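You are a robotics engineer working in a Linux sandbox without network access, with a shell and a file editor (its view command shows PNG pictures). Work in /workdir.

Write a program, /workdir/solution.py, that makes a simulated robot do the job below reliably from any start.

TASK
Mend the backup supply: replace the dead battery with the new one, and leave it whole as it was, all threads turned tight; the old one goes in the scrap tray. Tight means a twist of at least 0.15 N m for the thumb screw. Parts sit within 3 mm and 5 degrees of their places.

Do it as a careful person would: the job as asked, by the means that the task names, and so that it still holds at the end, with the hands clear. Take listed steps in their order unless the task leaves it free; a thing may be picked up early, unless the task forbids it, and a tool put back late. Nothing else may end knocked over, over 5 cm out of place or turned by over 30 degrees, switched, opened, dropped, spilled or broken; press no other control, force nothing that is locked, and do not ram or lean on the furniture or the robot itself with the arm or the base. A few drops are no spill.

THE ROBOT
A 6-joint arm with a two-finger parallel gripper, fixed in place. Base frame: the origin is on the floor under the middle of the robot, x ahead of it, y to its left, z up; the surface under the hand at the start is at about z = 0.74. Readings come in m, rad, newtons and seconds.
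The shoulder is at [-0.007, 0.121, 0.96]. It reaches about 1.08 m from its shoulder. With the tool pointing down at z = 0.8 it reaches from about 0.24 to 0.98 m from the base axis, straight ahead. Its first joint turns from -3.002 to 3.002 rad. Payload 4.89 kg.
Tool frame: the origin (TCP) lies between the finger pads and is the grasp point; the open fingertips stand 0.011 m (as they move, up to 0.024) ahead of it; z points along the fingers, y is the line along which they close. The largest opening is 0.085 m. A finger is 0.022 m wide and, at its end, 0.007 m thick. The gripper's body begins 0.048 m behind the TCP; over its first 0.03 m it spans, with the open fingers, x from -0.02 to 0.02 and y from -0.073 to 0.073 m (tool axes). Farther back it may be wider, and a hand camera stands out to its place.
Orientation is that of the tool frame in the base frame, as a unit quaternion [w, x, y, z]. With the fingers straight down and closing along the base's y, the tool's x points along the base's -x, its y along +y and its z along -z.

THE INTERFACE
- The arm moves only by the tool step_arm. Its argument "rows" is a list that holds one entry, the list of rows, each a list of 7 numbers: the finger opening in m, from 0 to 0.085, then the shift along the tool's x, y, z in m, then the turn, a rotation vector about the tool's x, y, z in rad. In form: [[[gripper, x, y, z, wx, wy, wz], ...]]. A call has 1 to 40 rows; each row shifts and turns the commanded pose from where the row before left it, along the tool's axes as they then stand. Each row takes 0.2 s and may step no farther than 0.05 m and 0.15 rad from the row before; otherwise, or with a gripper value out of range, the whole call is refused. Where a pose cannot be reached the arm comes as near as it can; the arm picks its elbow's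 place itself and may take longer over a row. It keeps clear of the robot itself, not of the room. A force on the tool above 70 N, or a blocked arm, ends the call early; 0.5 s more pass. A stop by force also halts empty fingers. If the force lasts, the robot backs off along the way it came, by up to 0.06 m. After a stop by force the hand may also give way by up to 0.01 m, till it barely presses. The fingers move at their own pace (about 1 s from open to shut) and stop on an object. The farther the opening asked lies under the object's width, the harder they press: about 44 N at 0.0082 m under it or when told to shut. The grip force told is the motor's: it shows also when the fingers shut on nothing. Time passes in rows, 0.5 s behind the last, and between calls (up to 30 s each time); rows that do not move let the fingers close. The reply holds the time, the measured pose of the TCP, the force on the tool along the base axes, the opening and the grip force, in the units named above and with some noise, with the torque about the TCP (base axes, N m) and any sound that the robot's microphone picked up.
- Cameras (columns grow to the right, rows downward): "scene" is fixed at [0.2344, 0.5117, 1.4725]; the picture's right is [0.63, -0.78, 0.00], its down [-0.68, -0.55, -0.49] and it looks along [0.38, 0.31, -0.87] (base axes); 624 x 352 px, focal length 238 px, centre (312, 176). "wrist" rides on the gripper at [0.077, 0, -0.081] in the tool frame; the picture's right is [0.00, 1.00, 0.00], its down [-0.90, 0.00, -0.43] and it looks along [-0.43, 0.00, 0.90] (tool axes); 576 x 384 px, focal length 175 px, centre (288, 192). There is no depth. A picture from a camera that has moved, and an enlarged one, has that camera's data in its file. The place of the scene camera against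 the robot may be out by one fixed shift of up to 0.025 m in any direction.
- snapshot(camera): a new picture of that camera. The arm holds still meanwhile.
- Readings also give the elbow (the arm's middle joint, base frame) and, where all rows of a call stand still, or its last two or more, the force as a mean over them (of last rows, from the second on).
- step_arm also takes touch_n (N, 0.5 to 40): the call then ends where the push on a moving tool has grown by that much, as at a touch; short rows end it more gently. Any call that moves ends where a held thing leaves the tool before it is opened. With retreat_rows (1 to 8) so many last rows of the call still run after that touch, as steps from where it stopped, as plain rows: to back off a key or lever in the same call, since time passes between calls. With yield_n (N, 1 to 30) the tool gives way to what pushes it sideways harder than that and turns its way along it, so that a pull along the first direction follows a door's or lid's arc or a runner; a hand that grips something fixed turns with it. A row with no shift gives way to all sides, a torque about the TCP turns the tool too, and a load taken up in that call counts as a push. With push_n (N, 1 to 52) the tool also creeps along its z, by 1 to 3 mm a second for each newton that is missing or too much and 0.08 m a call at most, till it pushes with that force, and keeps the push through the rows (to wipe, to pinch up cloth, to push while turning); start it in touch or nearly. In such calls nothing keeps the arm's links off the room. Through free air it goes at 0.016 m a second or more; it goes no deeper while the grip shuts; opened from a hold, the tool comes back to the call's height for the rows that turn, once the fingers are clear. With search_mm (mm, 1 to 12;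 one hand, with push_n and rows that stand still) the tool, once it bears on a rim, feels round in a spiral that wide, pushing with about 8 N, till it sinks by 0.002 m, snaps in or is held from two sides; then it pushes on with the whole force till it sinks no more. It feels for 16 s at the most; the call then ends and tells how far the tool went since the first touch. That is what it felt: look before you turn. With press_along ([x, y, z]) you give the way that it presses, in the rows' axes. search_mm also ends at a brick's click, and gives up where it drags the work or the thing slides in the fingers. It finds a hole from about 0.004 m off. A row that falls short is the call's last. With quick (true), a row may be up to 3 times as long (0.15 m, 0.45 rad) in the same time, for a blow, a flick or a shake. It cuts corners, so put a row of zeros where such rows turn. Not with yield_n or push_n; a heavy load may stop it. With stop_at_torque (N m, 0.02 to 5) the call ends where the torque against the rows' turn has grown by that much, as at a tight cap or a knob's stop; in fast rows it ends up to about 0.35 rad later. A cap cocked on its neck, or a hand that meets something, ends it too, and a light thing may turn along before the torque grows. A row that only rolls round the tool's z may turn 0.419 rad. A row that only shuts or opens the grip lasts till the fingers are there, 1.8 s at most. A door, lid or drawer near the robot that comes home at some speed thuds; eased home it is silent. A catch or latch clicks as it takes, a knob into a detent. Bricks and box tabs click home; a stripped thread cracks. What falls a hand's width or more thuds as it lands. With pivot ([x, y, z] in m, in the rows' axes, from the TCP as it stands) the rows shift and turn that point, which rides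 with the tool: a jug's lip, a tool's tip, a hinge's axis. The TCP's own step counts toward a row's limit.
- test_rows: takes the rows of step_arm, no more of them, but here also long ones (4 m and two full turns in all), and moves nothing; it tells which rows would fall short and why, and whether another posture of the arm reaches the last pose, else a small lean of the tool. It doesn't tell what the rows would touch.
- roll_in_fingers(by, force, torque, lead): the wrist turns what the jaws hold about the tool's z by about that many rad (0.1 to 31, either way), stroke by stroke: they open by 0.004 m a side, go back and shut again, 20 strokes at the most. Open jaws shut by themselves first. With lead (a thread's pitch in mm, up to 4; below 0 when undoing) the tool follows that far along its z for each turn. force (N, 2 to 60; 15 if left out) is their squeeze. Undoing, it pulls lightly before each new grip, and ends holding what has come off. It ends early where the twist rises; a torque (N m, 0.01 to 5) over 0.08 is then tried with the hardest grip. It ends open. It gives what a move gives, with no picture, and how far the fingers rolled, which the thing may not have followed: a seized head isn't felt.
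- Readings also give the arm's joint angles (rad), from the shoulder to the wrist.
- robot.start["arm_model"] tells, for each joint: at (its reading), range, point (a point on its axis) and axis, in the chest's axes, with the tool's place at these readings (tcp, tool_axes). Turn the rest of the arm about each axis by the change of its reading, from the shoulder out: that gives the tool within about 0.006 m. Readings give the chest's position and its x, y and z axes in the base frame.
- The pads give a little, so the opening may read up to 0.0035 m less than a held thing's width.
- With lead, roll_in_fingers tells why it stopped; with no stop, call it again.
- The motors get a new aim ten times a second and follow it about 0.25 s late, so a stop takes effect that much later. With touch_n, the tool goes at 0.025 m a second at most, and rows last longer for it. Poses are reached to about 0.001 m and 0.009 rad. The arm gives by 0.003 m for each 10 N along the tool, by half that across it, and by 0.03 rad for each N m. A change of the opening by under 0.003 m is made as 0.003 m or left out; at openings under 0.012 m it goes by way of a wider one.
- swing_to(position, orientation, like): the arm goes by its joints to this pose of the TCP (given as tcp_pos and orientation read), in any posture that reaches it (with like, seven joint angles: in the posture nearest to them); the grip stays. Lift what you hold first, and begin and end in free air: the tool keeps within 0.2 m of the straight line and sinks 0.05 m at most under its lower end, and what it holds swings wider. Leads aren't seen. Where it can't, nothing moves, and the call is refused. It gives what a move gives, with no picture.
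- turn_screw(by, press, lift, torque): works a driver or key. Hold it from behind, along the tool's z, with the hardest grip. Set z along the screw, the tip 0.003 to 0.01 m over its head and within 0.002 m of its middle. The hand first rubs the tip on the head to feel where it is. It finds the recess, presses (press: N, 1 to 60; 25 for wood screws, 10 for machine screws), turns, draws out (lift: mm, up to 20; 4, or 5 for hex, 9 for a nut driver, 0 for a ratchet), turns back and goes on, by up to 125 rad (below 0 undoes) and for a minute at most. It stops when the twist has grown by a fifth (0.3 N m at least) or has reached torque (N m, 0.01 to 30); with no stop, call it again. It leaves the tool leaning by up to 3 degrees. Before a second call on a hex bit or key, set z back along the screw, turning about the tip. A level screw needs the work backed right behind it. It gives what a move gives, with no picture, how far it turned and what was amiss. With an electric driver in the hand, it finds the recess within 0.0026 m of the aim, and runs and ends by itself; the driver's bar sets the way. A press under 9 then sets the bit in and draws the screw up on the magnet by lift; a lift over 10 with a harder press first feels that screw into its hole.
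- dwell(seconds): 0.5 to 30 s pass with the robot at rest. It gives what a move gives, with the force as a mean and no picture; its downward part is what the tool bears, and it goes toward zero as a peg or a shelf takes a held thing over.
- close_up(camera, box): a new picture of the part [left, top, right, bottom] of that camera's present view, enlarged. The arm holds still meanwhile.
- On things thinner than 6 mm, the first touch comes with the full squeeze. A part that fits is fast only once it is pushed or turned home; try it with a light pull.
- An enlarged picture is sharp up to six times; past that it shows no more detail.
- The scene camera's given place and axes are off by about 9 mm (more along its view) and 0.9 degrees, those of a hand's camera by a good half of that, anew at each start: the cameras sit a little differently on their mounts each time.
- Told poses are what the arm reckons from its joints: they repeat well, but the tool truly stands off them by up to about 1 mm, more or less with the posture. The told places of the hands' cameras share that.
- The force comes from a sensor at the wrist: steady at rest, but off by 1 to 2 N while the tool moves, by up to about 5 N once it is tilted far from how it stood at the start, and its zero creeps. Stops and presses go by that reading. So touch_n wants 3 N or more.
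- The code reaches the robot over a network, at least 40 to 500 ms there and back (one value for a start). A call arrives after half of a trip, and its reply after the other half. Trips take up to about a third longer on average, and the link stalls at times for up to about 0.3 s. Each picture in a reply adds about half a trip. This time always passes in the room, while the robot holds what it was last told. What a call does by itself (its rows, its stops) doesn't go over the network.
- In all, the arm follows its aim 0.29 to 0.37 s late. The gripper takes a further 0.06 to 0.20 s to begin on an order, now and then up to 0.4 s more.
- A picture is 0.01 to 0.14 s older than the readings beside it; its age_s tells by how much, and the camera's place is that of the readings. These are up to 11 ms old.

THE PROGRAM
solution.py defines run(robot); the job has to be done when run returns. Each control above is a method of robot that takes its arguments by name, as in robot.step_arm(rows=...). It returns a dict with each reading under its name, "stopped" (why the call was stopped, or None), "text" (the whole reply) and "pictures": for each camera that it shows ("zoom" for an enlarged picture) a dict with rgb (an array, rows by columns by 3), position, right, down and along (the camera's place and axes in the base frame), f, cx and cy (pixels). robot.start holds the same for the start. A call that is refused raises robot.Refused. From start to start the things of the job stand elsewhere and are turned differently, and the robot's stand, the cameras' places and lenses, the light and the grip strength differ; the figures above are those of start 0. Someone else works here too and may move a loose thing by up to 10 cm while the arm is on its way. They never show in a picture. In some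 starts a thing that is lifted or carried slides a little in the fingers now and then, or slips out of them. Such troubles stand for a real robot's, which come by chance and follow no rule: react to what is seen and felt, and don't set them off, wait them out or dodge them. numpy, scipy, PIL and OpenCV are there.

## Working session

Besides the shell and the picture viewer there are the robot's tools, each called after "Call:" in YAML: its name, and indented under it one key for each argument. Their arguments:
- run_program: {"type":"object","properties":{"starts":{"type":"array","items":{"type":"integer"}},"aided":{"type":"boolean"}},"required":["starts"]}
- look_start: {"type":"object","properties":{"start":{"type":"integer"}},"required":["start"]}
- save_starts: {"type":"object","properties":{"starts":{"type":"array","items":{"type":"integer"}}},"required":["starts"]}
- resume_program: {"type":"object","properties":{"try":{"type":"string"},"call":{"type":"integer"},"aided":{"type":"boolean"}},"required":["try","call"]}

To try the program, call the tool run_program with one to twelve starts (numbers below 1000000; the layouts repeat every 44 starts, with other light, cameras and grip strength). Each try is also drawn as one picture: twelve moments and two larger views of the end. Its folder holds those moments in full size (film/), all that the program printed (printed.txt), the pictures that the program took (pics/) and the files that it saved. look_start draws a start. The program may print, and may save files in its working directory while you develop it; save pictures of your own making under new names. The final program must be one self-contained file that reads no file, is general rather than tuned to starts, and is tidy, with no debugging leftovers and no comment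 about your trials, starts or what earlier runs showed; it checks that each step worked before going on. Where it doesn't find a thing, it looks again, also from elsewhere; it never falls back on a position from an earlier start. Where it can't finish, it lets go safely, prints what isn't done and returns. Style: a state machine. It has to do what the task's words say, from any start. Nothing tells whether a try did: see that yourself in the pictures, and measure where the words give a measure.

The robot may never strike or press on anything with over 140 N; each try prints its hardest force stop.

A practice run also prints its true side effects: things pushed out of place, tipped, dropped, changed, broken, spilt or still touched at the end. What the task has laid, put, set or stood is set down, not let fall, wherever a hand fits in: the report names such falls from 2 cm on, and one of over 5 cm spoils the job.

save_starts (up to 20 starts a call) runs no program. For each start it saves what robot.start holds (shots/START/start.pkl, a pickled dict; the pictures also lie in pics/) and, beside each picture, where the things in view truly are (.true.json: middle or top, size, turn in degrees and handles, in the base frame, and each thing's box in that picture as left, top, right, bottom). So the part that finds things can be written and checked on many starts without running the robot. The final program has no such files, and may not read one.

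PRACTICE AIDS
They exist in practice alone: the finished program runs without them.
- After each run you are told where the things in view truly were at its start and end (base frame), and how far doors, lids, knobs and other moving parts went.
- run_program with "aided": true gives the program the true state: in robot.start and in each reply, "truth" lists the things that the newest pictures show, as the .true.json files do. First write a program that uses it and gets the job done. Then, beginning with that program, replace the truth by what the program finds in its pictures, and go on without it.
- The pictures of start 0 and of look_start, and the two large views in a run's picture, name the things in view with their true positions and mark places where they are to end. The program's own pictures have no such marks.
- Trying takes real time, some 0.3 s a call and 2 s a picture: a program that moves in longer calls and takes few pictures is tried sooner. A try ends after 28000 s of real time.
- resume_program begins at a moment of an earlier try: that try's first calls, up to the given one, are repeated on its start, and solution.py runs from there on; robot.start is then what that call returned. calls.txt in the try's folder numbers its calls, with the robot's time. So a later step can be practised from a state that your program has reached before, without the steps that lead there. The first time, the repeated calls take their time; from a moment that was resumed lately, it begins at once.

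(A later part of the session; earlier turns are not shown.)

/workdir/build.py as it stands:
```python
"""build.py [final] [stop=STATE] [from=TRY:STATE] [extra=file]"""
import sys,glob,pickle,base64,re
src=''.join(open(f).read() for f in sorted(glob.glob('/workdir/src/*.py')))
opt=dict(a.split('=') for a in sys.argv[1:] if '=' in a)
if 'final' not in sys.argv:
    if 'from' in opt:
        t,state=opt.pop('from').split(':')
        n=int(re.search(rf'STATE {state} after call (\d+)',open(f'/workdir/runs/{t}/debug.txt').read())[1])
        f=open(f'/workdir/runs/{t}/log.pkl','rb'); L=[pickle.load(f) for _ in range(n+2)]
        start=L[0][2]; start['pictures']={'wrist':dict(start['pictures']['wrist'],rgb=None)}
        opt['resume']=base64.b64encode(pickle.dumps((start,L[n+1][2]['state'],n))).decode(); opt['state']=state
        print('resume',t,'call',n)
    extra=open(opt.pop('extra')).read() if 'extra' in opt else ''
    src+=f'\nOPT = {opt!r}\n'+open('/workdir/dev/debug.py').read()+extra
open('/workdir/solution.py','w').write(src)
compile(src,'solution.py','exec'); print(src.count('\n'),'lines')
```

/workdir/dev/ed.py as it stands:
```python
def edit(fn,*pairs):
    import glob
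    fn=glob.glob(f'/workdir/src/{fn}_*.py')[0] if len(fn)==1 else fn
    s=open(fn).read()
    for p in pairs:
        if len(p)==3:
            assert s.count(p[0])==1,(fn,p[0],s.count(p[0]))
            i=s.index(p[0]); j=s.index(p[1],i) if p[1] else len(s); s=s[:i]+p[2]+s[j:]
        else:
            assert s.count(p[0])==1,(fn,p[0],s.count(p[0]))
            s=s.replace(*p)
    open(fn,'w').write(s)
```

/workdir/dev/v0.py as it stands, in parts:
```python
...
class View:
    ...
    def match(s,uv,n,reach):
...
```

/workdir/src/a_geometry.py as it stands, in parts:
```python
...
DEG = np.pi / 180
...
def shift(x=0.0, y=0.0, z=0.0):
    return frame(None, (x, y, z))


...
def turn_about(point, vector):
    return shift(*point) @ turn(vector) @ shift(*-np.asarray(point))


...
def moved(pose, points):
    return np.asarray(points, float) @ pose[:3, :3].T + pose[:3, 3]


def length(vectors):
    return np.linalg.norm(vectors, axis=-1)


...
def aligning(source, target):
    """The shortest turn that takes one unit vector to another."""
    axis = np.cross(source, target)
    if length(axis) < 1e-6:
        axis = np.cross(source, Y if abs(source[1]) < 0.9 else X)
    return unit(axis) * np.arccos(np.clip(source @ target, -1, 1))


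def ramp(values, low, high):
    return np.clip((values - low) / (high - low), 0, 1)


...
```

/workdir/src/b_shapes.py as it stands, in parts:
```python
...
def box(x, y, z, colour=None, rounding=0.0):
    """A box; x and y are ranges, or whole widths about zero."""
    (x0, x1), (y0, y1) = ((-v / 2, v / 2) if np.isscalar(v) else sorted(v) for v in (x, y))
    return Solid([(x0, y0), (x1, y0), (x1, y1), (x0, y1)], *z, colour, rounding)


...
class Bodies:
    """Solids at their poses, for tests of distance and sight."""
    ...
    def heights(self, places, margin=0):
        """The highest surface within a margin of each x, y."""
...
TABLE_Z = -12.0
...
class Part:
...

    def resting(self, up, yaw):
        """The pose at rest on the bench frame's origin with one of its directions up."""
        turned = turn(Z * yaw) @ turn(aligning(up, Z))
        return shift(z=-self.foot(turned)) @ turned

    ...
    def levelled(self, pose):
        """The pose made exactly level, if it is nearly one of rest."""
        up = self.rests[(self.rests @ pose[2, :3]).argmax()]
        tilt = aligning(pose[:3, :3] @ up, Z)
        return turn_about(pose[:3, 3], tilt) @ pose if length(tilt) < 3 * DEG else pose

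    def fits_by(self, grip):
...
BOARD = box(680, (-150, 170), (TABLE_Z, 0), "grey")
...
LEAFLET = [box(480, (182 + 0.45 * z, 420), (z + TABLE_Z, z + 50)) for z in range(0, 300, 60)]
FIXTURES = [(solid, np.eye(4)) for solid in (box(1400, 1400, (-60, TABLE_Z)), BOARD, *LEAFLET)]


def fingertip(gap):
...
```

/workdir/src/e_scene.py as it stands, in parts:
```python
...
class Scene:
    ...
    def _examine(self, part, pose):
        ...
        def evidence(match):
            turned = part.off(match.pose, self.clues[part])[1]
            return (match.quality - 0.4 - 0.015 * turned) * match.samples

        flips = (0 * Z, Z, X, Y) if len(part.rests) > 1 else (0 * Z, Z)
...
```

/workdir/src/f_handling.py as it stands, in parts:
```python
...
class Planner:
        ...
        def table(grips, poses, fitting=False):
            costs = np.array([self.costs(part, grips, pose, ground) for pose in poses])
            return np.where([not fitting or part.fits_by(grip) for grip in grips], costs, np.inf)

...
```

View /workdir/pics/m.png

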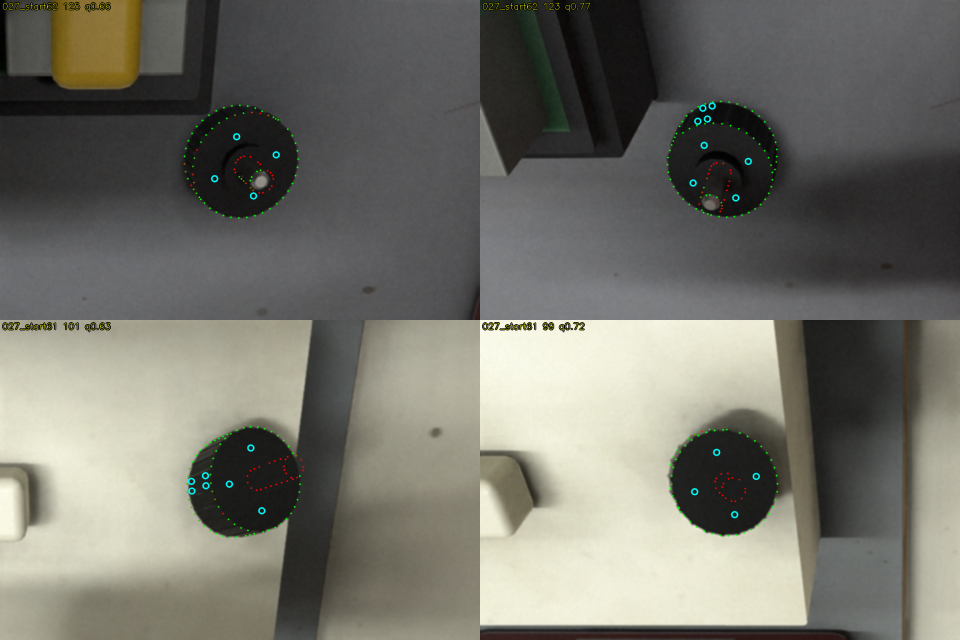

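```bash
cd /workdir && python - <<'E'
exec(open('dev/ed.py').read())
edit('b',
('''FIXTURES = [(solid, np.eye(4)) for solid in (box(1400, 1400, (-60, TABLE_Z)), BOARD, *LEAFLET)]
''','''FIXTURES = [(solid, np.eye(4)) for solid in (box(1400, 1400, (-60, TABLE_Z)), BOARD, *LEAFLET)]
WORKTOP = Bodies(FIXTURES[:2])
'''),
('''    def resting(self, up, yaw):''','''    def sunk(self, pose):
        """How deep a pose would have the part in the board or the table."""
        corners = moved(pose, self.shape.corners)
        inward = (corners + pose[:3, 3]) / 2
        return max((WORKTOP.heights(inward) - corners[:, 2]).max(), 0)

    def resting(self, up, yaw):'''),
('''        """The pose made exactly level, if it is nearly one of rest."""
        up = self.rests[(self.rests @ pose[2, :3]).argmax()]
        tilt = aligning(pose[:3, :3] @ up, Z)
        return turn_about(pose[:3, 3], tilt) @ pose if length(tilt) < 3 * DEG else pose
''','''        """The pose made exactly level if it is nearly one of rest, and not sunk."""
        up = self.rests[(self.rests @ pose[2, :3]).argmax()]
        tilt = aligning(pose[:3, :3] @ up, Z)
        if length(tilt) < 3 * DEG:
            pose = turn_about(pose[:3, 3], tilt) @ pose
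        return shift(z=min(self.sunk(pose), 4)) @ pose
'''))
edit('e',
('''            return (match.quality - 0.4 - 0.015 * turned) * match.samples
''','''            doubt = 0.015 * turned + 0.3 * ramp(part.sunk(match.pose), 4, 12)
            return (match.quality - 0.4 - doubt) * match.samples
'''))
E
grep -n "SEE 12[0-9] thumb" runs/027_start62/debug.txt | head; grep -n "thumb screw x" runs/019_start12/debug.txt; grep -n "^SEE" runs/019_start12/debug.txt | cut -c1-170
```

```text
130:SEE 121 thumb screw x2 q=0.00 (-289.4 -63.6 58.7) y-0.1 u(0 0) d(0 0 0) a(0 0 0) 0.7s TRUE (-102.7 62.1 12.6) yaw -32.9 tilt 180
131:SEE 121 thumb screw x2 q=0.22 (-70.2 -5.8 93.4) y11.9 u(0 15.6) d(-0.4 -5.8 -1.1) a(9 0.9 11.9) 0.4s TRUE (-102.7 62.1 12.6) yaw -32.9 tilt 180
134:SEE 125 thumb screw x2 q=0.89 (-103.3 62.9 6) y21.1 u(-0.6 0.2) d(-0.1 0.5 -0.7) a(-3.8 -1.2 7.9) 1.1s TRUE (-102.7 62.1 12.6) yaw -32.9 tilt 180
135:SEE 125 thumb screw x2 q=0.88 (-103.3 62.9 6) y-158.9 u(0.6 -0.2) d(-0.1 0.5 -0.7) a(-3.8 -1.2 7.9) 0.4s TRUE (-102.7 62.1 12.6) yaw -32.9 tilt 180
136:SEE 125 thumb screw x2 q=0.69 (-103.3 62.9 6.6) y21.7 u(0.8 0.1) d(-0.1 0.4 -0.2) a(-3.7 -2 8.4) 0.5s TRUE (-102.7 62.1 12.6) yaw -32.9 tilt 180
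137:SEE 125 thumb screw x2 q=0.69 (-103.3 62.9 6.6) y-158.4 u(-0.9 -0.1) d(-0.1 0.4 -0.1) a(-3.7 -2.1 8.4) 0.5s TRUE (-102.7 62.1 12.6) yaw -32.9 tilt 180
12:SEE 17 thumb screw x1 q=0.72 (-69.8 -0.2 91.8) y-1.8 u(0 1.4) d(0.2 -0.2 1.8) a(0.8 0 -1.8) 0.9s TRUE (-72.1 0.8 83.5) yaw 0.1 tilt 0
68:SEE 67 thumb screw x1 q=0.63 (-289.8 -64.6 58.9) y0.6 u(0.2 0.2) d(0.3 0.4 -0.2) a(0.1 -0.1 0.3) 0.9s TRUE (-291.9 -63.9 51.5) yaw 91.1 tilt 0
209:SEE 193 thumb screw x1 q=0.70 (-69.8 0.3 95.5) y18.3 u(0.2 2.5) d(-0.5 0.8 4.5) a(1.4 0.1 18.3) 0.7s TRUE (-72.1 0.8 87.5) yaw 91.1 tilt 0
226:SEE 208 thumb screw x1 q=0.74 (-69.8 0.1 91.6) y1.3 u(0.8 0) d(-0.6 0.6 1.6) a(0 -0.5 1.3) 0.5s TRUE (-72.1 0.8 83.5) yaw 37.1 tilt 0
12:SEE 17 thumb screw x1 q=0.72 (-69.8 -0.2 91.8) y-1.8 u(0 1.4) d(0.2 -0.2 1.8) a(0.8 0 -1.8) 0.9s TRUE (-72.1 0.8 83.5) yaw 0.1 tilt 0
15:SEE 21 new battery x2 q=0.03 (242.7 76.7 12.9) y-2.8 u(-5.6 0.2) d(-2.3 -3.3 -2.1) a(0.2 3.2 -2.8) 1.5s TRUE (294.8 68.5 29.5) yaw 87.1 tilt 0
16:SEE 21 new battery x2 q=0.13 (39.1 4.1 14.2) y-0.6 u(-11.3 2.7) d(11.1 4.1 -16.8) a(1.6 6.5 -0.7) 0.5s TRUE (294.8 68.5 29.5) yaw 87.1 tilt 0
19:SEE 25 new battery x2 q=0.95 (297 66.8 27.1) y-93.0 u(0.8 -0.4) d(0.1 -0.1 -0.5) a(-0.3 1 0.2) 1.8s TRUE (294.8 68.5 29.5) yaw 87.1 tilt 0
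20:SEE 25 new battery x2 q=0.95 (297 66.7 27.1) y86.9 u(-1.1 0.5) d(0.1 -0.1 -0.5) a(-0.5 0.9 0.1) 1.0s TRUE (294.8 68.5 29.5) yaw 87.1 tilt 0
21:SEE 25 new battery x2 q=0.33 (297 66.8 27.2) y-93.1 u(0.8 0.5) d(0.1 -0.1 -0.4) a(-0.3 0.9 0.1) 1.2s TRUE (294.8 68.5 29.5) yaw 87.1 tilt 0
22:SEE 25 new battery x2 q=0.91 (297 66.7 27.2) y87.0 u(-1.1 -0.3) d(0 -0.2 -0.3) a(-0.5 1 0.2) 1.1s TRUE (294.8 68.5 29.5) yaw 87.1 tilt 0
24:SEE 27 cover x1 q=0.94 (-0.1 0.1 57) y0.0 u(0 0.1) d(-0.1 0.1 0) a(0 0 0) 1.0s TRUE (-1.4 0.9 64.5) yaw 0.1 tilt 0
43:SEE 45 cover x1 q=0.94 (0 0.2 57.1) y0.0 u(0 0.1) d(0.1 0.1 0.1) a(0 0 0) 0.9s TRUE (-1.4 0.9 65.5) yaw 0.1 tilt 0
47:SEE 48 scrap tray x1 q=0.92 (-245 80.1 15.2) y0.0 u(0 0) d(0 0.1 0.2) a(0 0 0) 0.9s TRUE (-246.9 80.4 15.5) yaw 0.1 tilt 0
50:SEE 50 cover x1 q=0.88 (-0.3 0.4 57.6) y0.0 u(0 -0.3) d(-0.3 0.1 0.6) a(-0.1 0 0) 0.7s TRUE (-1.4 0.9 65.5) yaw 0.1 tilt 0
54:SEE 54 cover x1 q=0.84 (-0.6 -0.1 70.4) y0.2 u(-0.4 -0.5) d(-0.1 -0.6 -0.1) a(-0.4 0.3 -0.1) 0.9s TRUE (-2.1 0.2 77.5) yaw 0.1 tilt 0
56:SEE 56 cover x1 q=0.81 (-220.1 -65.7 40) y0.2 u(-0.3 0) d(0.1 0.1 0.3) a(0.3 -0.1 0) 0.9s TRUE (-221.2 -65.2 47.5) yaw 0.1 tilt 0
61:SEE 61 cover x1 q=0.83 (-220.1 -64.6 25.1) y0.3 u(0.1 0.8) d(0.1 0.1 -0.5) a(0.4 -0.2 0.1) 1.1s TRUE (-221.9 -64.5 32.5) yaw 0.1 tilt 0
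65:SEE 65 backup supply x1 q=0.72 (0.1 -0.1 1.3) y-0.0 u(0.1 -0.1) d(0.1 -0.3 1.3) a(0 -0.1 0) 1.2s TRUE (-1.4 0.9 39.5) yaw 0.1 tilt 0
68:SEE 67 thumb screw x1 q=0.63 (-289.8 -64.6 58.9) y0.6 u(0.2 0.2) d(0.3 0.4 -0.2) a(0.1 -0.1 0.3) 0.9s TRUE (-291.9 -63.9 51.5) yaw 91.1 tilt 0
70:SEE 69 backup supply x1 q=0.73 (0 0 1.1) y-0.0 u(0 0) d(-0.1 0 1.1) a(0 0 0) 1.1s TRUE (-1.4 0.9 39.5) yaw 0.1 tilt 0
74:SEE 71 battery clamp x1 q=0.97 (52.1 0.7 58.2) y-90.0 u(0 0) d(0.1 0.7 0.2) a(0 0 0) 1.4s TRUE (49.5 1 55.5) yaw 0.1 tilt 0
79:SEE 76 battery clamp x1 q=0.79 (52.9 0 72.7) y-89.8 u(-0.4 -0.4) d(0.9 -0.1 0.4) a(0.2 0.1 0.2) 1.0s TRUE (51.7 0.3 69.5) yaw 0.1 tilt 0
81:SEE 78 battery clamp x1 q=0.62 (70.5 -104.9 35.5) y-90.0 u(-0.4 0) d(0 -0.1 -0.1) a(0.1 0 -0.3) 1.0s TRUE (68.8 -104.4 31.5) yaw 0.1 tilt 0
86:SEE 83 battery clamp x1 q=0.81 (70.5 -104.8 21.7) y-90.0 u(-0.5 0.4) d(0 -0.1 0.1) a(0.1 -0.2 0) 0.7s TRUE (68.8 -104.4 17.5) yaw 0.1 tilt 0
89:SEE 86 backup supply x1 q=0.77 (0.1 0.2 1.4) y-0.0 u(0.1 0.2) d(0 0.2 1.4) a(0.1 -0.1 0) 1.1s TRUE (-1.4 0.9 39.5) yaw 0.1 tilt 0
93:SEE 88 terminal link x1 q=1.00 (-24.2 0.1 66) y0.0 u(-0.1 0.1) d(-0.3 0 1.3) a(0 0.1 0.1) 1.0s TRUE (-25.4 0.9 61.5) yaw 0.1 tilt 0
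98:SEE 93 terminal link x1 q=0.88 (-24.8 0.3 79.3) y0.1 u(-0.2 -0.7) d(-0.1 -0.3 0) a(-0.5 0.1 -0.2) 1.0s TRUE (-26.8 0.9 74.5) yaw 0.1 tilt 0
100:SEE 95 terminal link x1 q=0.95 (-40.4 -105.1 27.9) y0.1 u(-25.6 0.3) d(-0.5 -0.3 0.3) a(0.1 0.2 0) 0.8s TRUE (-42.9 -104.5 23.5) yaw 0.1 tilt 14
105:SEE 100 terminal link x1 q=0.91 (-39.7 -104.9 13.6) y0.0 u(-25.5 -0.5) d(0 -0.1 -0.3) a(-0.1 0.2 0.2) 0.9s TRUE (-42.2 -103.8 9.5) yaw 0.1 tilt 14
108:SEE 103 backup supply x1 q=0.83 (0.1 0 1) y-0.0 u(0 0.1) d(0.1 -0.2 1) a(0.1 0 0) 1.0s TRUE (-1.4 0.9 39.5) yaw 0.1 tilt 0
111:SEE 105 scrap tray x1 q=0.90 (-245.1 80.3 15.3) y0.0 u(0 0) d(-0.1 0.2 0.1) a(0 0 0) 0.8s TRUE (-246.9 80.4 15.5) yaw 0.1 tilt 0
114:SEE 107 dead battery x1 q=0.88 (26.9 0.2 31.3) y0.0 u(0 0) d(-1.3 0.2 0.3) a(0 0 0.1) 1.3s TRUE (25.5 0.9 34.5) yaw 0.1 tilt 0
119:SEE 112 dead battery x1 q=0.82 (27.1 0.3 45) y-0.0 u(-0.4 0) d(0.5 -0.3 0.2) a(-0.1 0.1 -0.1) 1.2s TRUE (26.2 0.2 48.5) yaw 0.1 tilt 0
121:SEE 114 dead battery x1 q=0.87 (-244.9 79.7 45.5) y-0.1 u(0.1 0.1) d(0.2 -0.2 0.7) a(0 -0.3 0.1) 1.0s TRUE (-246.2 79.7 48.5) yaw 0.1 tilt 0
122:SEE 115 scrap tray x1 q=0.86 (-245.4 79.9 16) y0.1 u(-0.1 0.1) d(-0.4 -0.4 0.7) a(0 0 0.1) 1.1s TRUE (-246.9 80.4 15.5) yaw 0.1 tilt 0
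127:SEE 120 dead battery x1 q=0.89 (-245 80.4 30.6) y0.0 u(0.3 0) d(-0.1 0.1 -0.4) a(-0.1 0 0) 0.8s TRUE (-246.9 80.4 33.5) yaw 0.1 tilt 0
129:SEE 122 backup supply x1 q=0.79 (0 0.2 0.9) y-0.0 u(0.1 0.1) d(-0.1 0.3 0.9) a(0 0 0) 0.9s TRUE (-1.4 0.9 39.5) yaw 0.1 tilt 0
133:SEE 124 new battery x1 q=0.89 (296.7 67 27.1) y87.0 u(0 0) d(-0.3 0.3 -0.1) a(0 0 0.1) 0.9s TRUE (294.8 68.5 29.5) yaw 87.1 tilt 0
138:SEE 129 new battery x1 q=0.84 (297.4 66.7 40.4) y87.0 u(-0.5 0.2) d(0.5 0.2 0) a(-0.4 0.1 0) 0.8s TRUE (295.5 67.8 43.5) yaw 87.1 tilt 0
143:SEE 134 new battery x1 q=0.73 (29.3 0.2 97.6) y0.1 u(0.5 -1.3) d(1.3 -0.2 -0.4) a(-0.6 -0.4 0.3) 1.1s TRUE (28.3 0.9 100.5) yaw 0.1 tilt 0
149:SEE 140 new battery x1 q=0.77 (26.9 0.8 30.7) y0.2 u(-0.7 -0.4) d(-1.4 0 -1.2) a(0.1 0.5 -0.1) 0.8s TRUE (26.2 1.6 34.5) yaw 0.1 tilt 0
151:SEE 142 backup supply x1 q=0.77 (-0.1 0 1.4) y-0.0 u(0 0.2) d(-0.1 -0.2 1.4) a(0.1 0 0) 0.8s TRUE (-1.4 0.9 39.5) yaw 0.1 tilt 0
155:SEE 144 terminal link x1 q=0.92 (-39.9 -104.8 13.6) y-0.0 u(-25 0) d(-0.2 0.1 0.1) a(0 0 -0.1) 0.7s TRUE (-42.2 -103.8 9.5) yaw 0.1 tilt 14
159:SEE 148 terminal link x1 q=0.94 (-39.6 -105 26.5) y0.0 u(-25.2 -0.3) d(0.1 -0.2 0) a(-0.2 0.2 0) 0.7s TRUE (-41.5 -104.5 22.5) yaw 0.1 tilt 14
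161:SEE 150 terminal link x1 q=0.91 (-23.5 -0.5 87.9) y0.3 u(0 -0.7) d(0.4 -0.4 0.3) a(-0.3 -0.1 0.2) 1.0s TRUE (-24.7 0.2 83.5) yaw 0.1 tilt 0
166:SEE 155 terminal link x1 q=0.98 (-24.1 0.1 66.2) y-0.1 u(-0.2 -0.6) d(-0.5 -0.3 0.1) a(-0.4 -0.1 0) 0.8s TRUE (-25.4 0.9 61.5) yaw 0.1 tilt 0
168:SEE 157 backup supply x1 q=0.75 (0.1 0.2 1.1) y-0.0 u(0.1 0.1) d(0.2 0.2 1.1) a(0 0 0) 0.6s TRUE (-1.4 0.9 39.5) yaw 0.1 tilt 0
172:SEE 159 battery clamp x1 q=0.77 (70.6 -104.8 21.8) y-90.0 u(0 0) d(0.1 0 0) a(0 0 0) 0.9s TRUE (68.8 -104.4 17.5) yaw 0.1 tilt 0
177:SEE 164 battery clamp x1 q=0.58 (71.4 -105 35.5) y-90.0 u(-0.7 0.5) d(0.9 0.2 -0.1) a(0.4 -0.2 0) 0.9s TRUE (70.2 -104.4 31.5) yaw 0.1 tilt 0
179:SEE 166 battery clamp x1 q=0.79 (51.5 0 92.6) y-89.3 u(0.3 -1.6) d(-0.3 -0.1 0) a(-0.3 0.8 0.6) 0.6s TRUE (50.2 0.3 89.5) yaw 0.1 tilt 0
185:SEE 172 battery clamp x1 q=0.94 (52 0 59.4) y-90.3 u(0.2 0.2) d(0 -0.5 0.9) a(-0.6 -0.4 -0.5) 0.8s TRUE (50.2 1.7 55.5) yaw 0.1 tilt 0
187:SEE 174 backup supply x1 q=0.72 (0.3 -0.1 1.2) y-0.0 u(0 0) d(0.2 -0.4 1.2) a(0 0 0) 0.9s TRUE (-1.4 0.9 39.5) yaw 0.1 tilt 0
191:SEE 176 cover x1 q=0.87 (-220.2 -64.9 25.1) y0.3 u(0 0) d(-0.1 -0.3 0) a(0 0 0) 0.5s TRUE (-221.9 -64.5 32.5) yaw 0.1 tilt 0
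195:SEE 180 cover x1 q=0.83 (-220.2 -65.8 38.5) y0.3 u(-0.2 0.5) d(-0.2 -0.4 0.7) a(0.4 0.2 -0.1) 0.6s TRUE (-221.9 -65.9 45.5) yaw 0.1 tilt 0
198:SEE 183 cover x1 q=0.84 (0.5 0 75.4) y-0.0 u(0.3 -1.4) d(0 -0.1 -0.4) a(-0.7 0 0) 0.6s TRUE (-1.4 0.9 82.5) yaw 0.1 tilt 1
204:SEE 189 cover x1 q=0.89 (0.3 -0.6 57.4) y0.0 u(-0.3 -1.4) d(0.2 -0.5 -0.3) a(-0.6 -0.1 0.1) 0.7s TRUE (-0.7 0.2 65.5) yaw 0.1 tilt 0
206:SEE 191 cover x1 q=0.91 (0.6 -0.5 57) y-0.0 u(0 0.1) d(0.3 -0.4 0) a(0 0 0) 0.6s TRUE (-0.7 0.2 65.5) yaw 0.1 tilt 0
209:SEE 193 thumb screw x1 q=0.70 (-69.8 0.3 95.5) y18.3 u(0.2 2.5) d(-0.5 0.8 4.5) a(1.4 0.1 18.3) 0.7s TRUE (-72.1 0.8 87.5) yaw 91.1 tilt 0
211:SEE 195 cover x1 q=0.91 (0.6 -0.3 57.2) y0.0 u(0 0.1) d(0 0.2 0.2) a(0 0 0) 0.6s TRUE (-0.7 0.2 65.5) yaw 0.1 tilt 0
223:SEE 206 cover x1 q=0.93 (0.8 -0.5 57) y0.0 u(0 0.1) d(0.2 -0.2 0) a(0 0 0) 0.6s TRUE (-0.7 0.2 65.5) yaw 0.1 tilt 0
226:SEE 208 thumb screw x1 q=0.74 (-69.8 0.1 91.6) y1.3 u(0.8 0) d(-0.6 0.6 1.6) a(0 -0.5 1.3) 0.5s TRUE (-72.1 0.8 83.5) yaw 37.1 tilt 0
228:SEE 210 cover x1 q=0.94 (0.5 -0.5 57.3) y-0.0 u(0 0.8) d(-0.3 0 0.3) a(0.5 0 0) 0.7s TRUE (-0.7 0.2 65.5) yaw 0.1 tilt 0
230:SEE 212 scrap tray x1 q=0.92 (-244.7 80.1 15.9) y0.1 u(0 0) d(0.7 0.1 -0.1) a(0 0 0) 0.6s TRUE (-246.9 80.4 15.5) yaw 0.1 tilt 0
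232:SEE 214 dead battery x1 q=0.95 (-244.3 80.1 30.8) y0.0 u(0.2 0.1) d(0.6 -0.3 0.2) a(0.1 -0.1 0) 0.8s TRUE (-246.2 81.1 33.5) yaw 0.1 tilt 0
```

```bash
cd /workdir && sed -i 's/0.3 \* ramp(part.sunk/0.4 * ramp(part.sunk/' src/e_scene.py && python build.py cap=2500
```

```text
1806 lines
```

Call:
run_program:
  starts: [88,89,90,91,92,93,94,95,96,97,98,99]
  aided: true

```text
start 88: the program ran to its end; ended at 750 s after 222 calls; force stops 0; side effects: none; picture: runs/028_start88/film.png
truly, at the start (base frame, m): new battery middle [0.597, 0.45, 0.781], turned -159.0 degrees; supply cover middle [0.424, 0.601, 0.816], turned -45.0 degrees; thumb screw middle [0.375, 0.651, 0.835], turned -45.0 degrees; ups scrap top [0.308, 0.831, 0.756], turned -45.0 degrees; blue staff t-shirt middle [0.772, 0.255, 0.784], its own corners (two of the hem, then the upper outer ends) [[0.712, 0.184, 0.743], [0.767, 0.276, 0.742], [0.806, 0.107, 0.752], [0.682, 0.249, 0.741]], the middle of its top edge [0.873, 0.311, 0.745], 12% lying open
truly, at the end (base frame, m): supply cover middle [0.425, 0.602, 0.817], turned -45.0 degrees; thumb screw middle [0.375, 0.651, 0.835], turned 19.0 degrees; dead battery middle [0.308, 0.831, 0.785], turned -45.0 degrees; ups scrap top [0.308, 0.831, 0.756], turned -45.0 degrees; backup supply unit middle [0.424, 0.601, 0.791], turned -45.0 degrees; grey job board middle [0.431, 0.608, 0.746], turned -45.0 degrees; scrap tray middle [0.308, 0.831, 0.767], turned -45.0 degrees; backup supply leaflet middle [0.639, 0.794, 0.873], turned -45.0 degrees
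The supply is mended.

start 89: the program ran to its end; ended at 937 s after 286 calls; force stops 0; side effects: none; picture: runs/028_start89/film.png
truly, at the start (base frame, m): new battery middle [0.697, 0.556, 0.781], turned -137.0 degrees; supply cover middle [0.495, 0.672, 0.816], turned -45.0 degrees; thumb screw middle [0.445, 0.721, 0.835], turned -45.0 degrees; ups scrap top [0.378, 0.902, 0.756], turned -45.0 degrees
truly, at the end (base frame, m): supply cover middle [0.495, 0.672, 0.817], turned -45.0 degrees; thumb screw middle [0.445, 0.721, 0.835], turned 17.0 degrees; dead battery middle [0.362, 0.885, 0.785], turned 135.0 degrees; backup supply unit middle [0.495, 0.672, 0.791], turned -45.0 degrees; grey job board middle [0.502, 0.679, 0.746], turned -45.0 degrees; scrap tray middle [0.378, 0.902, 0.767], turned -45.0 degrees; backup supply leaflet middle [0.695, 0.882, 0.873], turned -46.0 degrees
Setback while trying to see that the thumb screw is safe: the fingers cannot get at the thumb screw.
Setback while trying to see that the thumb screw is safe: the fingers cannot get at the thumb screw.
Setback while trying to push the terminal link home: the hand did not get where it should: stopped in row 6: the held thing left the tool; the commanded pose is now the measured one.
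The supply is mended.

start 90: the program ran to its end; ended at 749 s after 213 calls; force stops 0; side effects: none; picture: runs/028_start90/film.png
truly, at the start (base frame, m): new battery middle [0.73, 0.451, 0.781], turned -16.0 degrees; supply cover middle [0.495, 0.531, 0.816], turned -45.0 degrees; thumb screw middle [0.445, 0.58, 0.835], turned -45.0 degrees; ups scrap top [0.378, 0.76, 0.756], turned -45.0 degrees; backup supply unit middle [0.495, 0.531, 0.791], turned -45.0 degrees; grey job board middle [0.502, 0.538, 0.746], turned -45.0 degrees; scrap tray middle [0.378, 0.76, 0.767], turned -45.0 degrees
truly, at the end (base frame, m): supply cover middle [0.495, 0.53, 0.817], turned -45.0 degrees; thumb screw middle [0.445, 0.58, 0.835], turned -13.0 degrees; dead battery middle [0.379, 0.761, 0.785], turned -45.0 degrees; ups scrap top [0.378, 0.76, 0.756], turned -45.0 degrees; backup supply unit middle [0.495, 0.531, 0.791], turned -45.0 degrees; grey job board middle [0.502, 0.538, 0.746], turned -45.0 degrees; scrap tray middle [0.378, 0.76, 0.767], turned -45.0 degrees; backup supply leaflet middle [0.745, 0.69, 0.873], turned -45.0 degrees
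The supply is mended.

start 91: the program ran to its end; ended at 796 s after 210 calls; force stops 0; side effects: none; picture: runs/028_start91/film.png
truly, at the start (base frame, m): new battery middle [0.848, 0.345, 0.781], turned -126.0 degrees; supply cover middle [0.565, 0.531, 0.816], turned -45.0 degrees; thumb screw middle [0.516, 0.58, 0.835], turned -45.0 degrees; ups scrap top [0.449, 0.76, 0.756], turned -45.0 degrees; backup supply unit middle [0.565, 0.531, 0.791], turned -45.0 degrees; grey job board middle [0.573, 0.538, 0.746], turned -45.0 degrees; scrap tray middle [0.449, 0.76, 0.767], turned -45.0 degrees
truly, at the end (base frame, m): supply cover middle [0.566, 0.531, 0.817], turned -45.0 degrees; thumb screw middle [0.516, 0.58, 0.835], turned -13.0 degrees; dead battery middle [0.45, 0.76, 0.785], turned -45.0 degrees; ups scrap top [0.449, 0.76, 0.756], turned -45.0 degrees; backup supply unit middle [0.566, 0.531, 0.791], turned -45.0 degrees; grey job board middle [0.573, 0.538, 0.746], turned -45.0 degrees; scrap tray middle [0.449, 0.76, 0.767], turned -45.0 degrees; backup supply leaflet middle [0.765, 0.744, 0.873], turned -46.0 degrees
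The supply is mended.

start 92: the program ran to its end; ended at 733 s after 212 calls; force stops 0; side effects: none; picture: runs/028_start92/film.png
truly, at the start (base frame, m): new battery middle [0.791, 0.405, 0.781], turned -155.0 degrees; supply cover middle [0.601, 0.566, 0.816], turned -45.0 degrees; thumb screw middle [0.551, 0.615, 0.835], turned -45.0 degrees; ups scrap top [0.484, 0.796, 0.756], turned -45.0 degrees
truly, at the end (base frame, m): supply cover middle [0.601, 0.566, 0.817], turned -45.0 degrees; thumb screw middle [0.551, 0.615, 0.835], turned -12.0 degrees; dead battery middle [0.497, 0.784, 0.785], turned -45.0 degrees; ups scrap top [0.484, 0.796, 0.756], turned -45.0 degrees; backup supply unit middle [0.601, 0.566, 0.791], turned -45.0 degrees; grey job board middle [0.608, 0.573, 0.746], turned -45.0 degrees; scrap tray middle [0.484, 0.796, 0.767], turned -45.0 degrees; backup supply leaflet middle [0.826, 0.749, 0.873], turned -45.0 degrees
The supply is mended.

start 93: the program ran to its end; ended at 772 s after 216 calls; force stops 0; side effects: none; picture: runs/028_start93/film.png
truly, at the start (base frame, m): new battery middle [0.777, 0.409, 0.781], turned 70.0 degrees; supply cover middle [0.601, 0.566, 0.816], turned -45.0 degrees; thumb screw middle [0.552, 0.615, 0.835], turned -45.0 degrees; ups scrap top [0.484, 0.795, 0.756], turned -45.0 degrees
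truly, at the end (base frame, m): supply cover middle [0.601, 0.566, 0.817], turned -45.0 degrees; thumb screw middle [0.552, 0.615, 0.835], turned -13.0 degrees; dead battery middle [0.471, 0.781, 0.785], turned -45.0 degrees; ups scrap top [0.484, 0.796, 0.756], turned -45.0 degrees; backup supply unit middle [0.601, 0.566, 0.791], turned -45.0 degrees; grey job board middle [0.608, 0.573, 0.746], turned -45.0 degrees; scrap tray middle [0.484, 0.796, 0.767], turned -45.0 degrees; backup supply leaflet middle [0.788, 0.783, 0.873], turned -46.0 degrees
The supply is mended.

start 94: the program ran to its end; ended at 824 s after 205 calls; force stops 0; side effects: none; picture: runs/028_start94/film.png
truly, at the start (base frame, m): new battery middle [0.647, 0.429, 0.781], turned -174.0 degrees; supply cover middle [0.459, 0.566, 0.816], turned -45.0 degrees; thumb screw middle [0.41, 0.615, 0.835], turned -45.0 degrees; ups scrap top [0.343, 0.796, 0.756], turned -45.0 degrees; backup supply unit middle [0.459, 0.566, 0.791], turned -45.0 degrees; grey job board middle [0.466, 0.573, 0.746], turned -45.0 degrees
truly, at the end (base frame, m): supply cover middle [0.46, 0.566, 0.817], turned -45.0 degrees; thumb screw middle [0.41, 0.615, 0.835], turned 17.0 degrees; dead battery middle [0.344, 0.795, 0.785], turned -45.0 degrees; ups scrap top [0.343, 0.796, 0.756], turned -45.0 degrees; backup supply unit middle [0.459, 0.566, 0.791], turned -45.0 degrees; grey job board middle [0.466, 0.573, 0.746], turned -45.0 degrees; scrap tray middle [0.343, 0.796, 0.767], turned -45.0 degrees; backup supply leaflet middle [0.708, 0.731, 0.873], turned -46.0 degrees
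The supply is mended.

start 95: the program ran to its end; ended at 836 s after 203 calls; force stops 0; side effects: none; picture: runs/028_start95/film.png
truly, at the start (base frame, m): new battery middle [0.796, 0.379, 0.781], turned -91.0 degrees; supply cover middle [0.601, 0.566, 0.816], turned -45.0 degrees; thumb screw middle [0.552, 0.615, 0.835], turned -45.0 degrees; ups scrap top [0.484, 0.795, 0.756], turned -45.0 degrees
truly, at the end (base frame, m): supply cover middle [0.601, 0.566, 0.817], turned -45.0 degrees; thumb screw middle [0.552, 0.615, 0.835], turned -13.0 degrees; dead battery middle [0.468, 0.779, 0.785], turned -45.0 degrees; ups scrap top [0.484, 0.796, 0.756], turned -45.0 degrees; backup supply unit middle [0.601, 0.566, 0.791], turned -45.0 degrees; grey job board middle [0.608, 0.573, 0.746], turned -45.0 degrees; scrap tray middle [0.484, 0.796, 0.767], turned -45.0 degrees; backup supply leaflet middle [0.777, 0.804, 0.873], turned -44.0 degrees
The supply is mended.

start 96: the program ran to its end; ended at 784 s after 218 calls; force stops 0; side effects: none; picture: runs/028_start96/film.png
truly, at the start (base frame, m): new battery middle [0.886, 0.438, 0.781], turned -19.0 degrees; supply cover middle [0.636, 0.53, 0.816], turned -45.0 degrees; thumb screw middle [0.587, 0.58, 0.835], turned -45.0 degrees; ups scrap top [0.52, 0.76, 0.756], turned -45.0 degrees; backup supply unit middle [0.636, 0.53, 0.791], turned -45.0 degrees; grey job board middle [0.643, 0.537, 0.746], turned -45.0 degrees
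truly, at the end (base frame, m): supply cover middle [0.637, 0.531, 0.817], turned -45.0 degrees; thumb screw middle [0.587, 0.58, 0.835], turned -43.0 degrees; dead battery middle [0.521, 0.76, 0.785], turned -45.0 degrees; ups scrap top [0.52, 0.76, 0.756], turned -45.0 degrees; backup supply unit middle [0.636, 0.53, 0.791], turned -45.0 degrees; grey job board middle [0.644, 0.537, 0.746], turned -45.0 degrees; scrap tray middle [0.52, 0.76, 0.767], turned -45.0 degrees; backup supply leaflet middle [0.838, 0.732, 0.873], turned -45.0 degrees
The supply is mended.

start 97: the program ran to its end; ended at 774 s after 219 calls; force stops 0; side effects: none; picture: runs/028_start97/film.png
truly, at the start (base frame, m): new battery middle [0.727, 0.451, 0.781], turned 116.0 degrees; supply cover middle [0.46, 0.566, 0.816], turned -45.0 degrees; thumb screw middle [0.41, 0.615, 0.835], turned -45.0 degrees; ups scrap top [0.343, 0.795, 0.756], turned -45.0 degrees; blue staff t-shirt middle [0.808, 0.22, 0.784], its own corners (two of the hem, then the upper outer ends) [[0.747, 0.148, 0.743], [0.802, 0.241, 0.742], [0.842, 0.072, 0.752], [0.717, 0.214, 0.741]], the middle of its top edge [0.908, 0.275, 0.745], 12% lying open
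truly, at the end (base frame, m): supply cover middle [0.46, 0.565, 0.817], turned -45.0 degrees; thumb screw middle [0.41, 0.615, 0.835], turned 16.0 degrees; dead battery middle [0.344, 0.795, 0.785], turned -45.0 degrees; ups scrap top [0.343, 0.796, 0.756], turned -45.0 degrees; backup supply unit middle [0.46, 0.566, 0.791], turned -45.0 degrees; grey job board middle [0.467, 0.573, 0.746], turned -45.0 degrees; scrap tray middle [0.343, 0.796, 0.767], turned -45.0 degrees; backup supply leaflet middle [0.689, 0.739, 0.873], turned -44.0 degrees
The supply is mended.

start 98: the program ran to its end; ended at 800 s after 209 calls; force stops 0; side effects: none; picture: runs/028_start98/film.png
truly, at the start (base frame, m): new battery middle [0.838, 0.431, 0.781], turned -72.0 degrees; supply cover middle [0.566, 0.53, 0.816], turned -45.0 degrees; thumb screw middle [0.516, 0.58, 0.835], turned -45.0 degrees; ups scrap top [0.449, 0.76, 0.756], turned -45.0 degrees; backup supply unit middle [0.566, 0.53, 0.791], turned -45.0 degrees; grey job board middle [0.573, 0.537, 0.746], turned -45.0 degrees; scrap tray middle [0.449, 0.76, 0.767], turned -45.0 degrees
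truly, at the end (base frame, m): supply cover middle [0.566, 0.531, 0.817], turned -45.0 degrees; thumb screw middle [0.516, 0.58, 0.835], turned -16.0 degrees; dead battery middle [0.45, 0.76, 0.785], turned -45.0 degrees; ups scrap top [0.449, 0.76, 0.756], turned -45.0 degrees; backup supply unit middle [0.565, 0.53, 0.791], turned -45.0 degrees; grey job board middle [0.573, 0.537, 0.746], turned -45.0 degrees; scrap tray middle [0.449, 0.76, 0.767], turned -45.0 degrees; backup supply leaflet middle [0.767, 0.732, 0.873], turned -45.0 degrees
The supply is mended.

start 99: the program ran to its end; ended at 838 s after 213 calls; force stops 0; side effects: none; picture: runs/028_start99/film.png
truly, at the start (base frame, m): new battery middle [0.728, 0.421, 0.781], turned 26.0 degrees; supply cover middle [0.53, 0.566, 0.816], turned -45.0 degrees; thumb screw middle [0.481, 0.615, 0.835], turned -45.0 degrees; ups scrap top [0.414, 0.795, 0.756], turned -45.0 degrees; blue staff t-shirt middle [0.878, 0.22, 0.784], its own corners (two of the hem, then the upper outer ends) [[0.818, 0.148, 0.743], [0.873, 0.241, 0.742], [0.913, 0.072, 0.752], [0.788, 0.214, 0.741]], the middle of its top edge [0.979, 0.275, 0.745], 12% lying open
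truly, at the end (base frame, m): supply cover middle [0.53, 0.566, 0.817], turned -45.0 degrees; thumb screw middle [0.481, 0.615, 0.835], turned -19.0 degrees; dead battery middle [0.414, 0.795, 0.785], turned -45.0 degrees; ups scrap top [0.414, 0.796, 0.756], turned -45.0 degrees; backup supply unit middle [0.53, 0.566, 0.791], turned -45.0 degrees; grey job board middle [0.537, 0.573, 0.746], turned -45.0 degrees; scrap tray middle [0.414, 0.796, 0.767], turned -45.0 degrees; backup supply leaflet middle [0.738, 0.769, 0.873], turned -43.0 degrees
The supply is mended.
```

```bash
cd /workdir; awk '/STATE REMOVE_COVER/,/STATE REMOVE_CLAMP/' runs/028_start89/debug.txt | grep -v "^  .* step" | cut -c1-175; for r in runs/028*; do echo $r $(grep "^SEE" $r/debug.txt | grep " x1 " | grep -o "q=[0-9.]*" | sort | head -4); done; grep -h "thumb screw x1" runs/028*/debug.txt | cut -c1-110 | awk '{print $6}' | tr '\n' ' '
```

```text
STATE REMOVE_COVER after call 37
SEE 39 scrap tray x1 q=0.69 (-245.1 80.6 15.1) y0.1 u(0 0) d(-0.1 0.6 0.1) a(0 0 0.1) 0.6s TRUE (-246.2 79.2 14.6) yaw -0.0 tilt 0
PLAN cover grip (0 0 51.8) y-0.0 u(0 0) open 34 goal (-220 -65 25) y0.0 u(0 0) 0.1s
SEE 41 cover x1 q=0.66 (-0.6 -0.1 57) y0.1 u(0 0) d(-0.3 0.2 0) a(0 0 0) 0.5s TRUE (-0.8 -0.8 64.6) yaw -0.0 tilt 0
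SEE 45 cover x1 q=0.93 (-1.2 0.6 71) y0.1 u(-0.6 -0.9) d(-0.5 0.4 0.6) a(-0.5 0.2 0) 0.5s TRUE (-1.5 -0.1 77.6) yaw -0.0 tilt 0
SEE 48 cover x1 q=0.88 (-219.7 -65.5 39.6) y0.1 u(0.2 0.9) d(0.2 0.1 0) a(0.6 -0.1 0.1) 0.5s TRUE (-219.4 -66.5 46.6) yaw -0.0 tilt 0
SEE 54 cover x1 q=0.73 (-219.7 -63.9 26.9) y0.3 u(0.1 12.3) d(0.4 1.6 1.4) a(7.1 -0.2 0.1) 0.5s TRUE (-220.1 -65.8 31.6) yaw -0.0 tilt 0
SEE 56 backup supply x1 q=0.95 (-0.2 -0.3 1) y0.1 u(0 0.3) d(0 0 1) a(0.2 0 0) 0.6s TRUE (-0.8 -0.8 38.6) yaw -0.0 tilt 0
STATE KEEP_SCREW after call 56
SEE 59 thumb screw x1 q=0.99 (-289.8 -64.3 56.1) y-3.8 u(-2 13.3) d(-0.1 4.1 -8.4) a(0.6 1.2 -4.1) 0.5s TRUE (-290.1 -66.5 50.6) yaw 122.0 tilt 0
SETBACK the fingers cannot get at the thumb screw
SEE 61 backup supply x1 q=0.95 (-0.2 -0.3 1) y0.1 u(0.1 0.2) d(0 0 1) a(0.1 0 0.1) 0.5s TRUE (-0.8 -0.8 38.6) yaw -0.0 tilt 0
STATE KEEP_SCREW after call 61
SEE 66 thumb screw x2 q=0.88 (-289.3 -65.8 58.6) y12.6 u(-5.1 10.9) d(0.5 -1.5 2.5) a(-1.5 1.7 16.5) 0.6s TRUE (-290.1 -66.5 50.6) yaw 122.0 tilt 0
SEE 70 thumb screw x2 q=0.89 (-289.4 -65.6 58.8) y15.4 u(-0.8 0.2) d(-0.1 0.2 0.2) a(-5.3 -3.9 2.9) 0.9s TRUE (-290.1 -66.5 50.6) yaw 122.0 tilt 0
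SEE 70 thumb screw x2 q=0.89 (-289.4 -65.6 58.8) y-164.6 u(0.8 -0.2) d(-0.1 0.2 0.2) a(-5.3 -3.9 2.9) 0.4s TRUE (-290.1 -66.5 50.6) yaw 122.0 tilt 0
SEE 70 thumb screw x2 q=0.64 (-289.4 -65.6 59.3) y15.6 u(-0.7 -0.3) d(-0.1 0.2 0.7) a(-5.3 -3.9 3.2) 0.5s TRUE (-290.1 -66.5 50.6) yaw 122.0 tilt 0
SEE 70 thumb screw x2 q=0.64 (-289.4 -65.6 59.3) y-164.4 u(0.7 0.3) d(-0.1 0.2 0.7) a(-5.3 -3.9 3.2) 0.5s TRUE (-290.1 -66.5 50.6) yaw 122.0 tilt 0
SETBACK the fingers cannot get at the thumb screw
SEE 72 backup supply x1 q=0.93 (-0.1 0 1) y0.1 u(0 0.3) d(0.1 0.3 1) a(0.2 0 -0.1) 0.5s TRUE (-0.8 -0.8 38.6) yaw -0.0 tilt 0
STATE KEEP_SCREW after call 72
SEE 79 thumb screw x2 q=0.84 (-289.2 -65.8 58.8) y-179.5 u(4.5 -7.9) d(0.2 -0.2 -0.1) a(4.5 2.6 0) 0.6s TRUE (-290.1 -66.5 50.6) yaw 122.0 tilt 0
SEE 83 thumb screw x2 q=0.93 (-289.3 -65.8 59.4) y175.7 u(1.4 -0.4) d(-0.2 0.1 0.6) a(-4.4 -1.6 -4.7) 1.0s TRUE (-290.1 -66.5 50.6) yaw 122.0 tilt 0
SEE 83 thumb screw x2 q=0.93 (-289.3 -65.8 59.4) y-4.3 u(-1.4 0.4) d(-0.2 0.1 0.6) a(-4.4 -1.6 -4.7) 0.4s TRUE (-290.1 -66.5 50.6) yaw 122.0 tilt 0
SEE 83 thumb screw x2 q=0.62 (-289.3 -65.7 59.8) y178.2 u(0.8 1.1) d(-0.2 0.1 1.1) a(-4 -2.1 -2.2) 0.5s TRUE (-290.1 -66.5 50.6) yaw 122.0 tilt 0
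SEE 83 thumb screw x2 q=0.62 (-289.3 -65.7 59.8) y-1.8 u(-0.8 -1.1) d(-0.2 0.1 1.1) a(-4 -2.1 -2.2) 0.5s TRUE (-290.1 -66.5 50.6) yaw 122.0 tilt 0
SEE 85 backup supply x1 q=0.95 (-0.2 0.1 1.1) y0.1 u(0 0.1) d(-0.1 0.1 1.1) a(0.1 0 0) 0.5s TRUE (-0.8 -0.8 38.6) yaw -0.0 tilt 0
STATE REMOVE_CLAMP after call 85
runs/028_start88 q=0.07 q=0.71 q=0.75 q=0.77
runs/028_start89 q=0.06 q=0.59 q=0.66 q=0.69
runs/028_start90 q=0.68 q=0.73 q=0.74 q=0.75
runs/028_start91 q=0.75 q=0.76 q=0.79 q=0.80
runs/028_start92 q=0.56 q=0.58 q=0.63 q=0.69
runs/028_start93 q=0.69 q=0.70 q=0.70 q=0.70
runs/028_start94 q=0.74 q=0.74 q=0.74 q=0.79
runs/028_start95 q=0.75 q=0.75 q=0.78 q=0.78
runs/028_start96 q=0.61 q=0.63 q=0.77 q=0.78
runs/028_start97 q=0.76 q=0.80 q=0.80 q=0.83
runs/028_start98 q=0.69 q=0.73 q=0.74 q=0.74
runs/028_start99 q=0.62 q=0.62 q=0.74 q=0.76
q=0.99 q=0.99 q=0.99 q=0.99 q=0.97 q=0.99 q=0.98 q=0.98 q=0.99 q=0.98 q=0.98 q=0.99 q=0.89 q=0.90 q=0.98 q=0.98 q=0.98 q=0.97 q=0.98 q=0.97 q=0.99 q=1.00 q=0.99 q=0.98 q=0.96 q=0.99 q=0.98 q=0.99 q=0.97 q=0.99 q=0.98 q=0.97 q=0.98 q=1.00 q=0.97 q=0.96 
```

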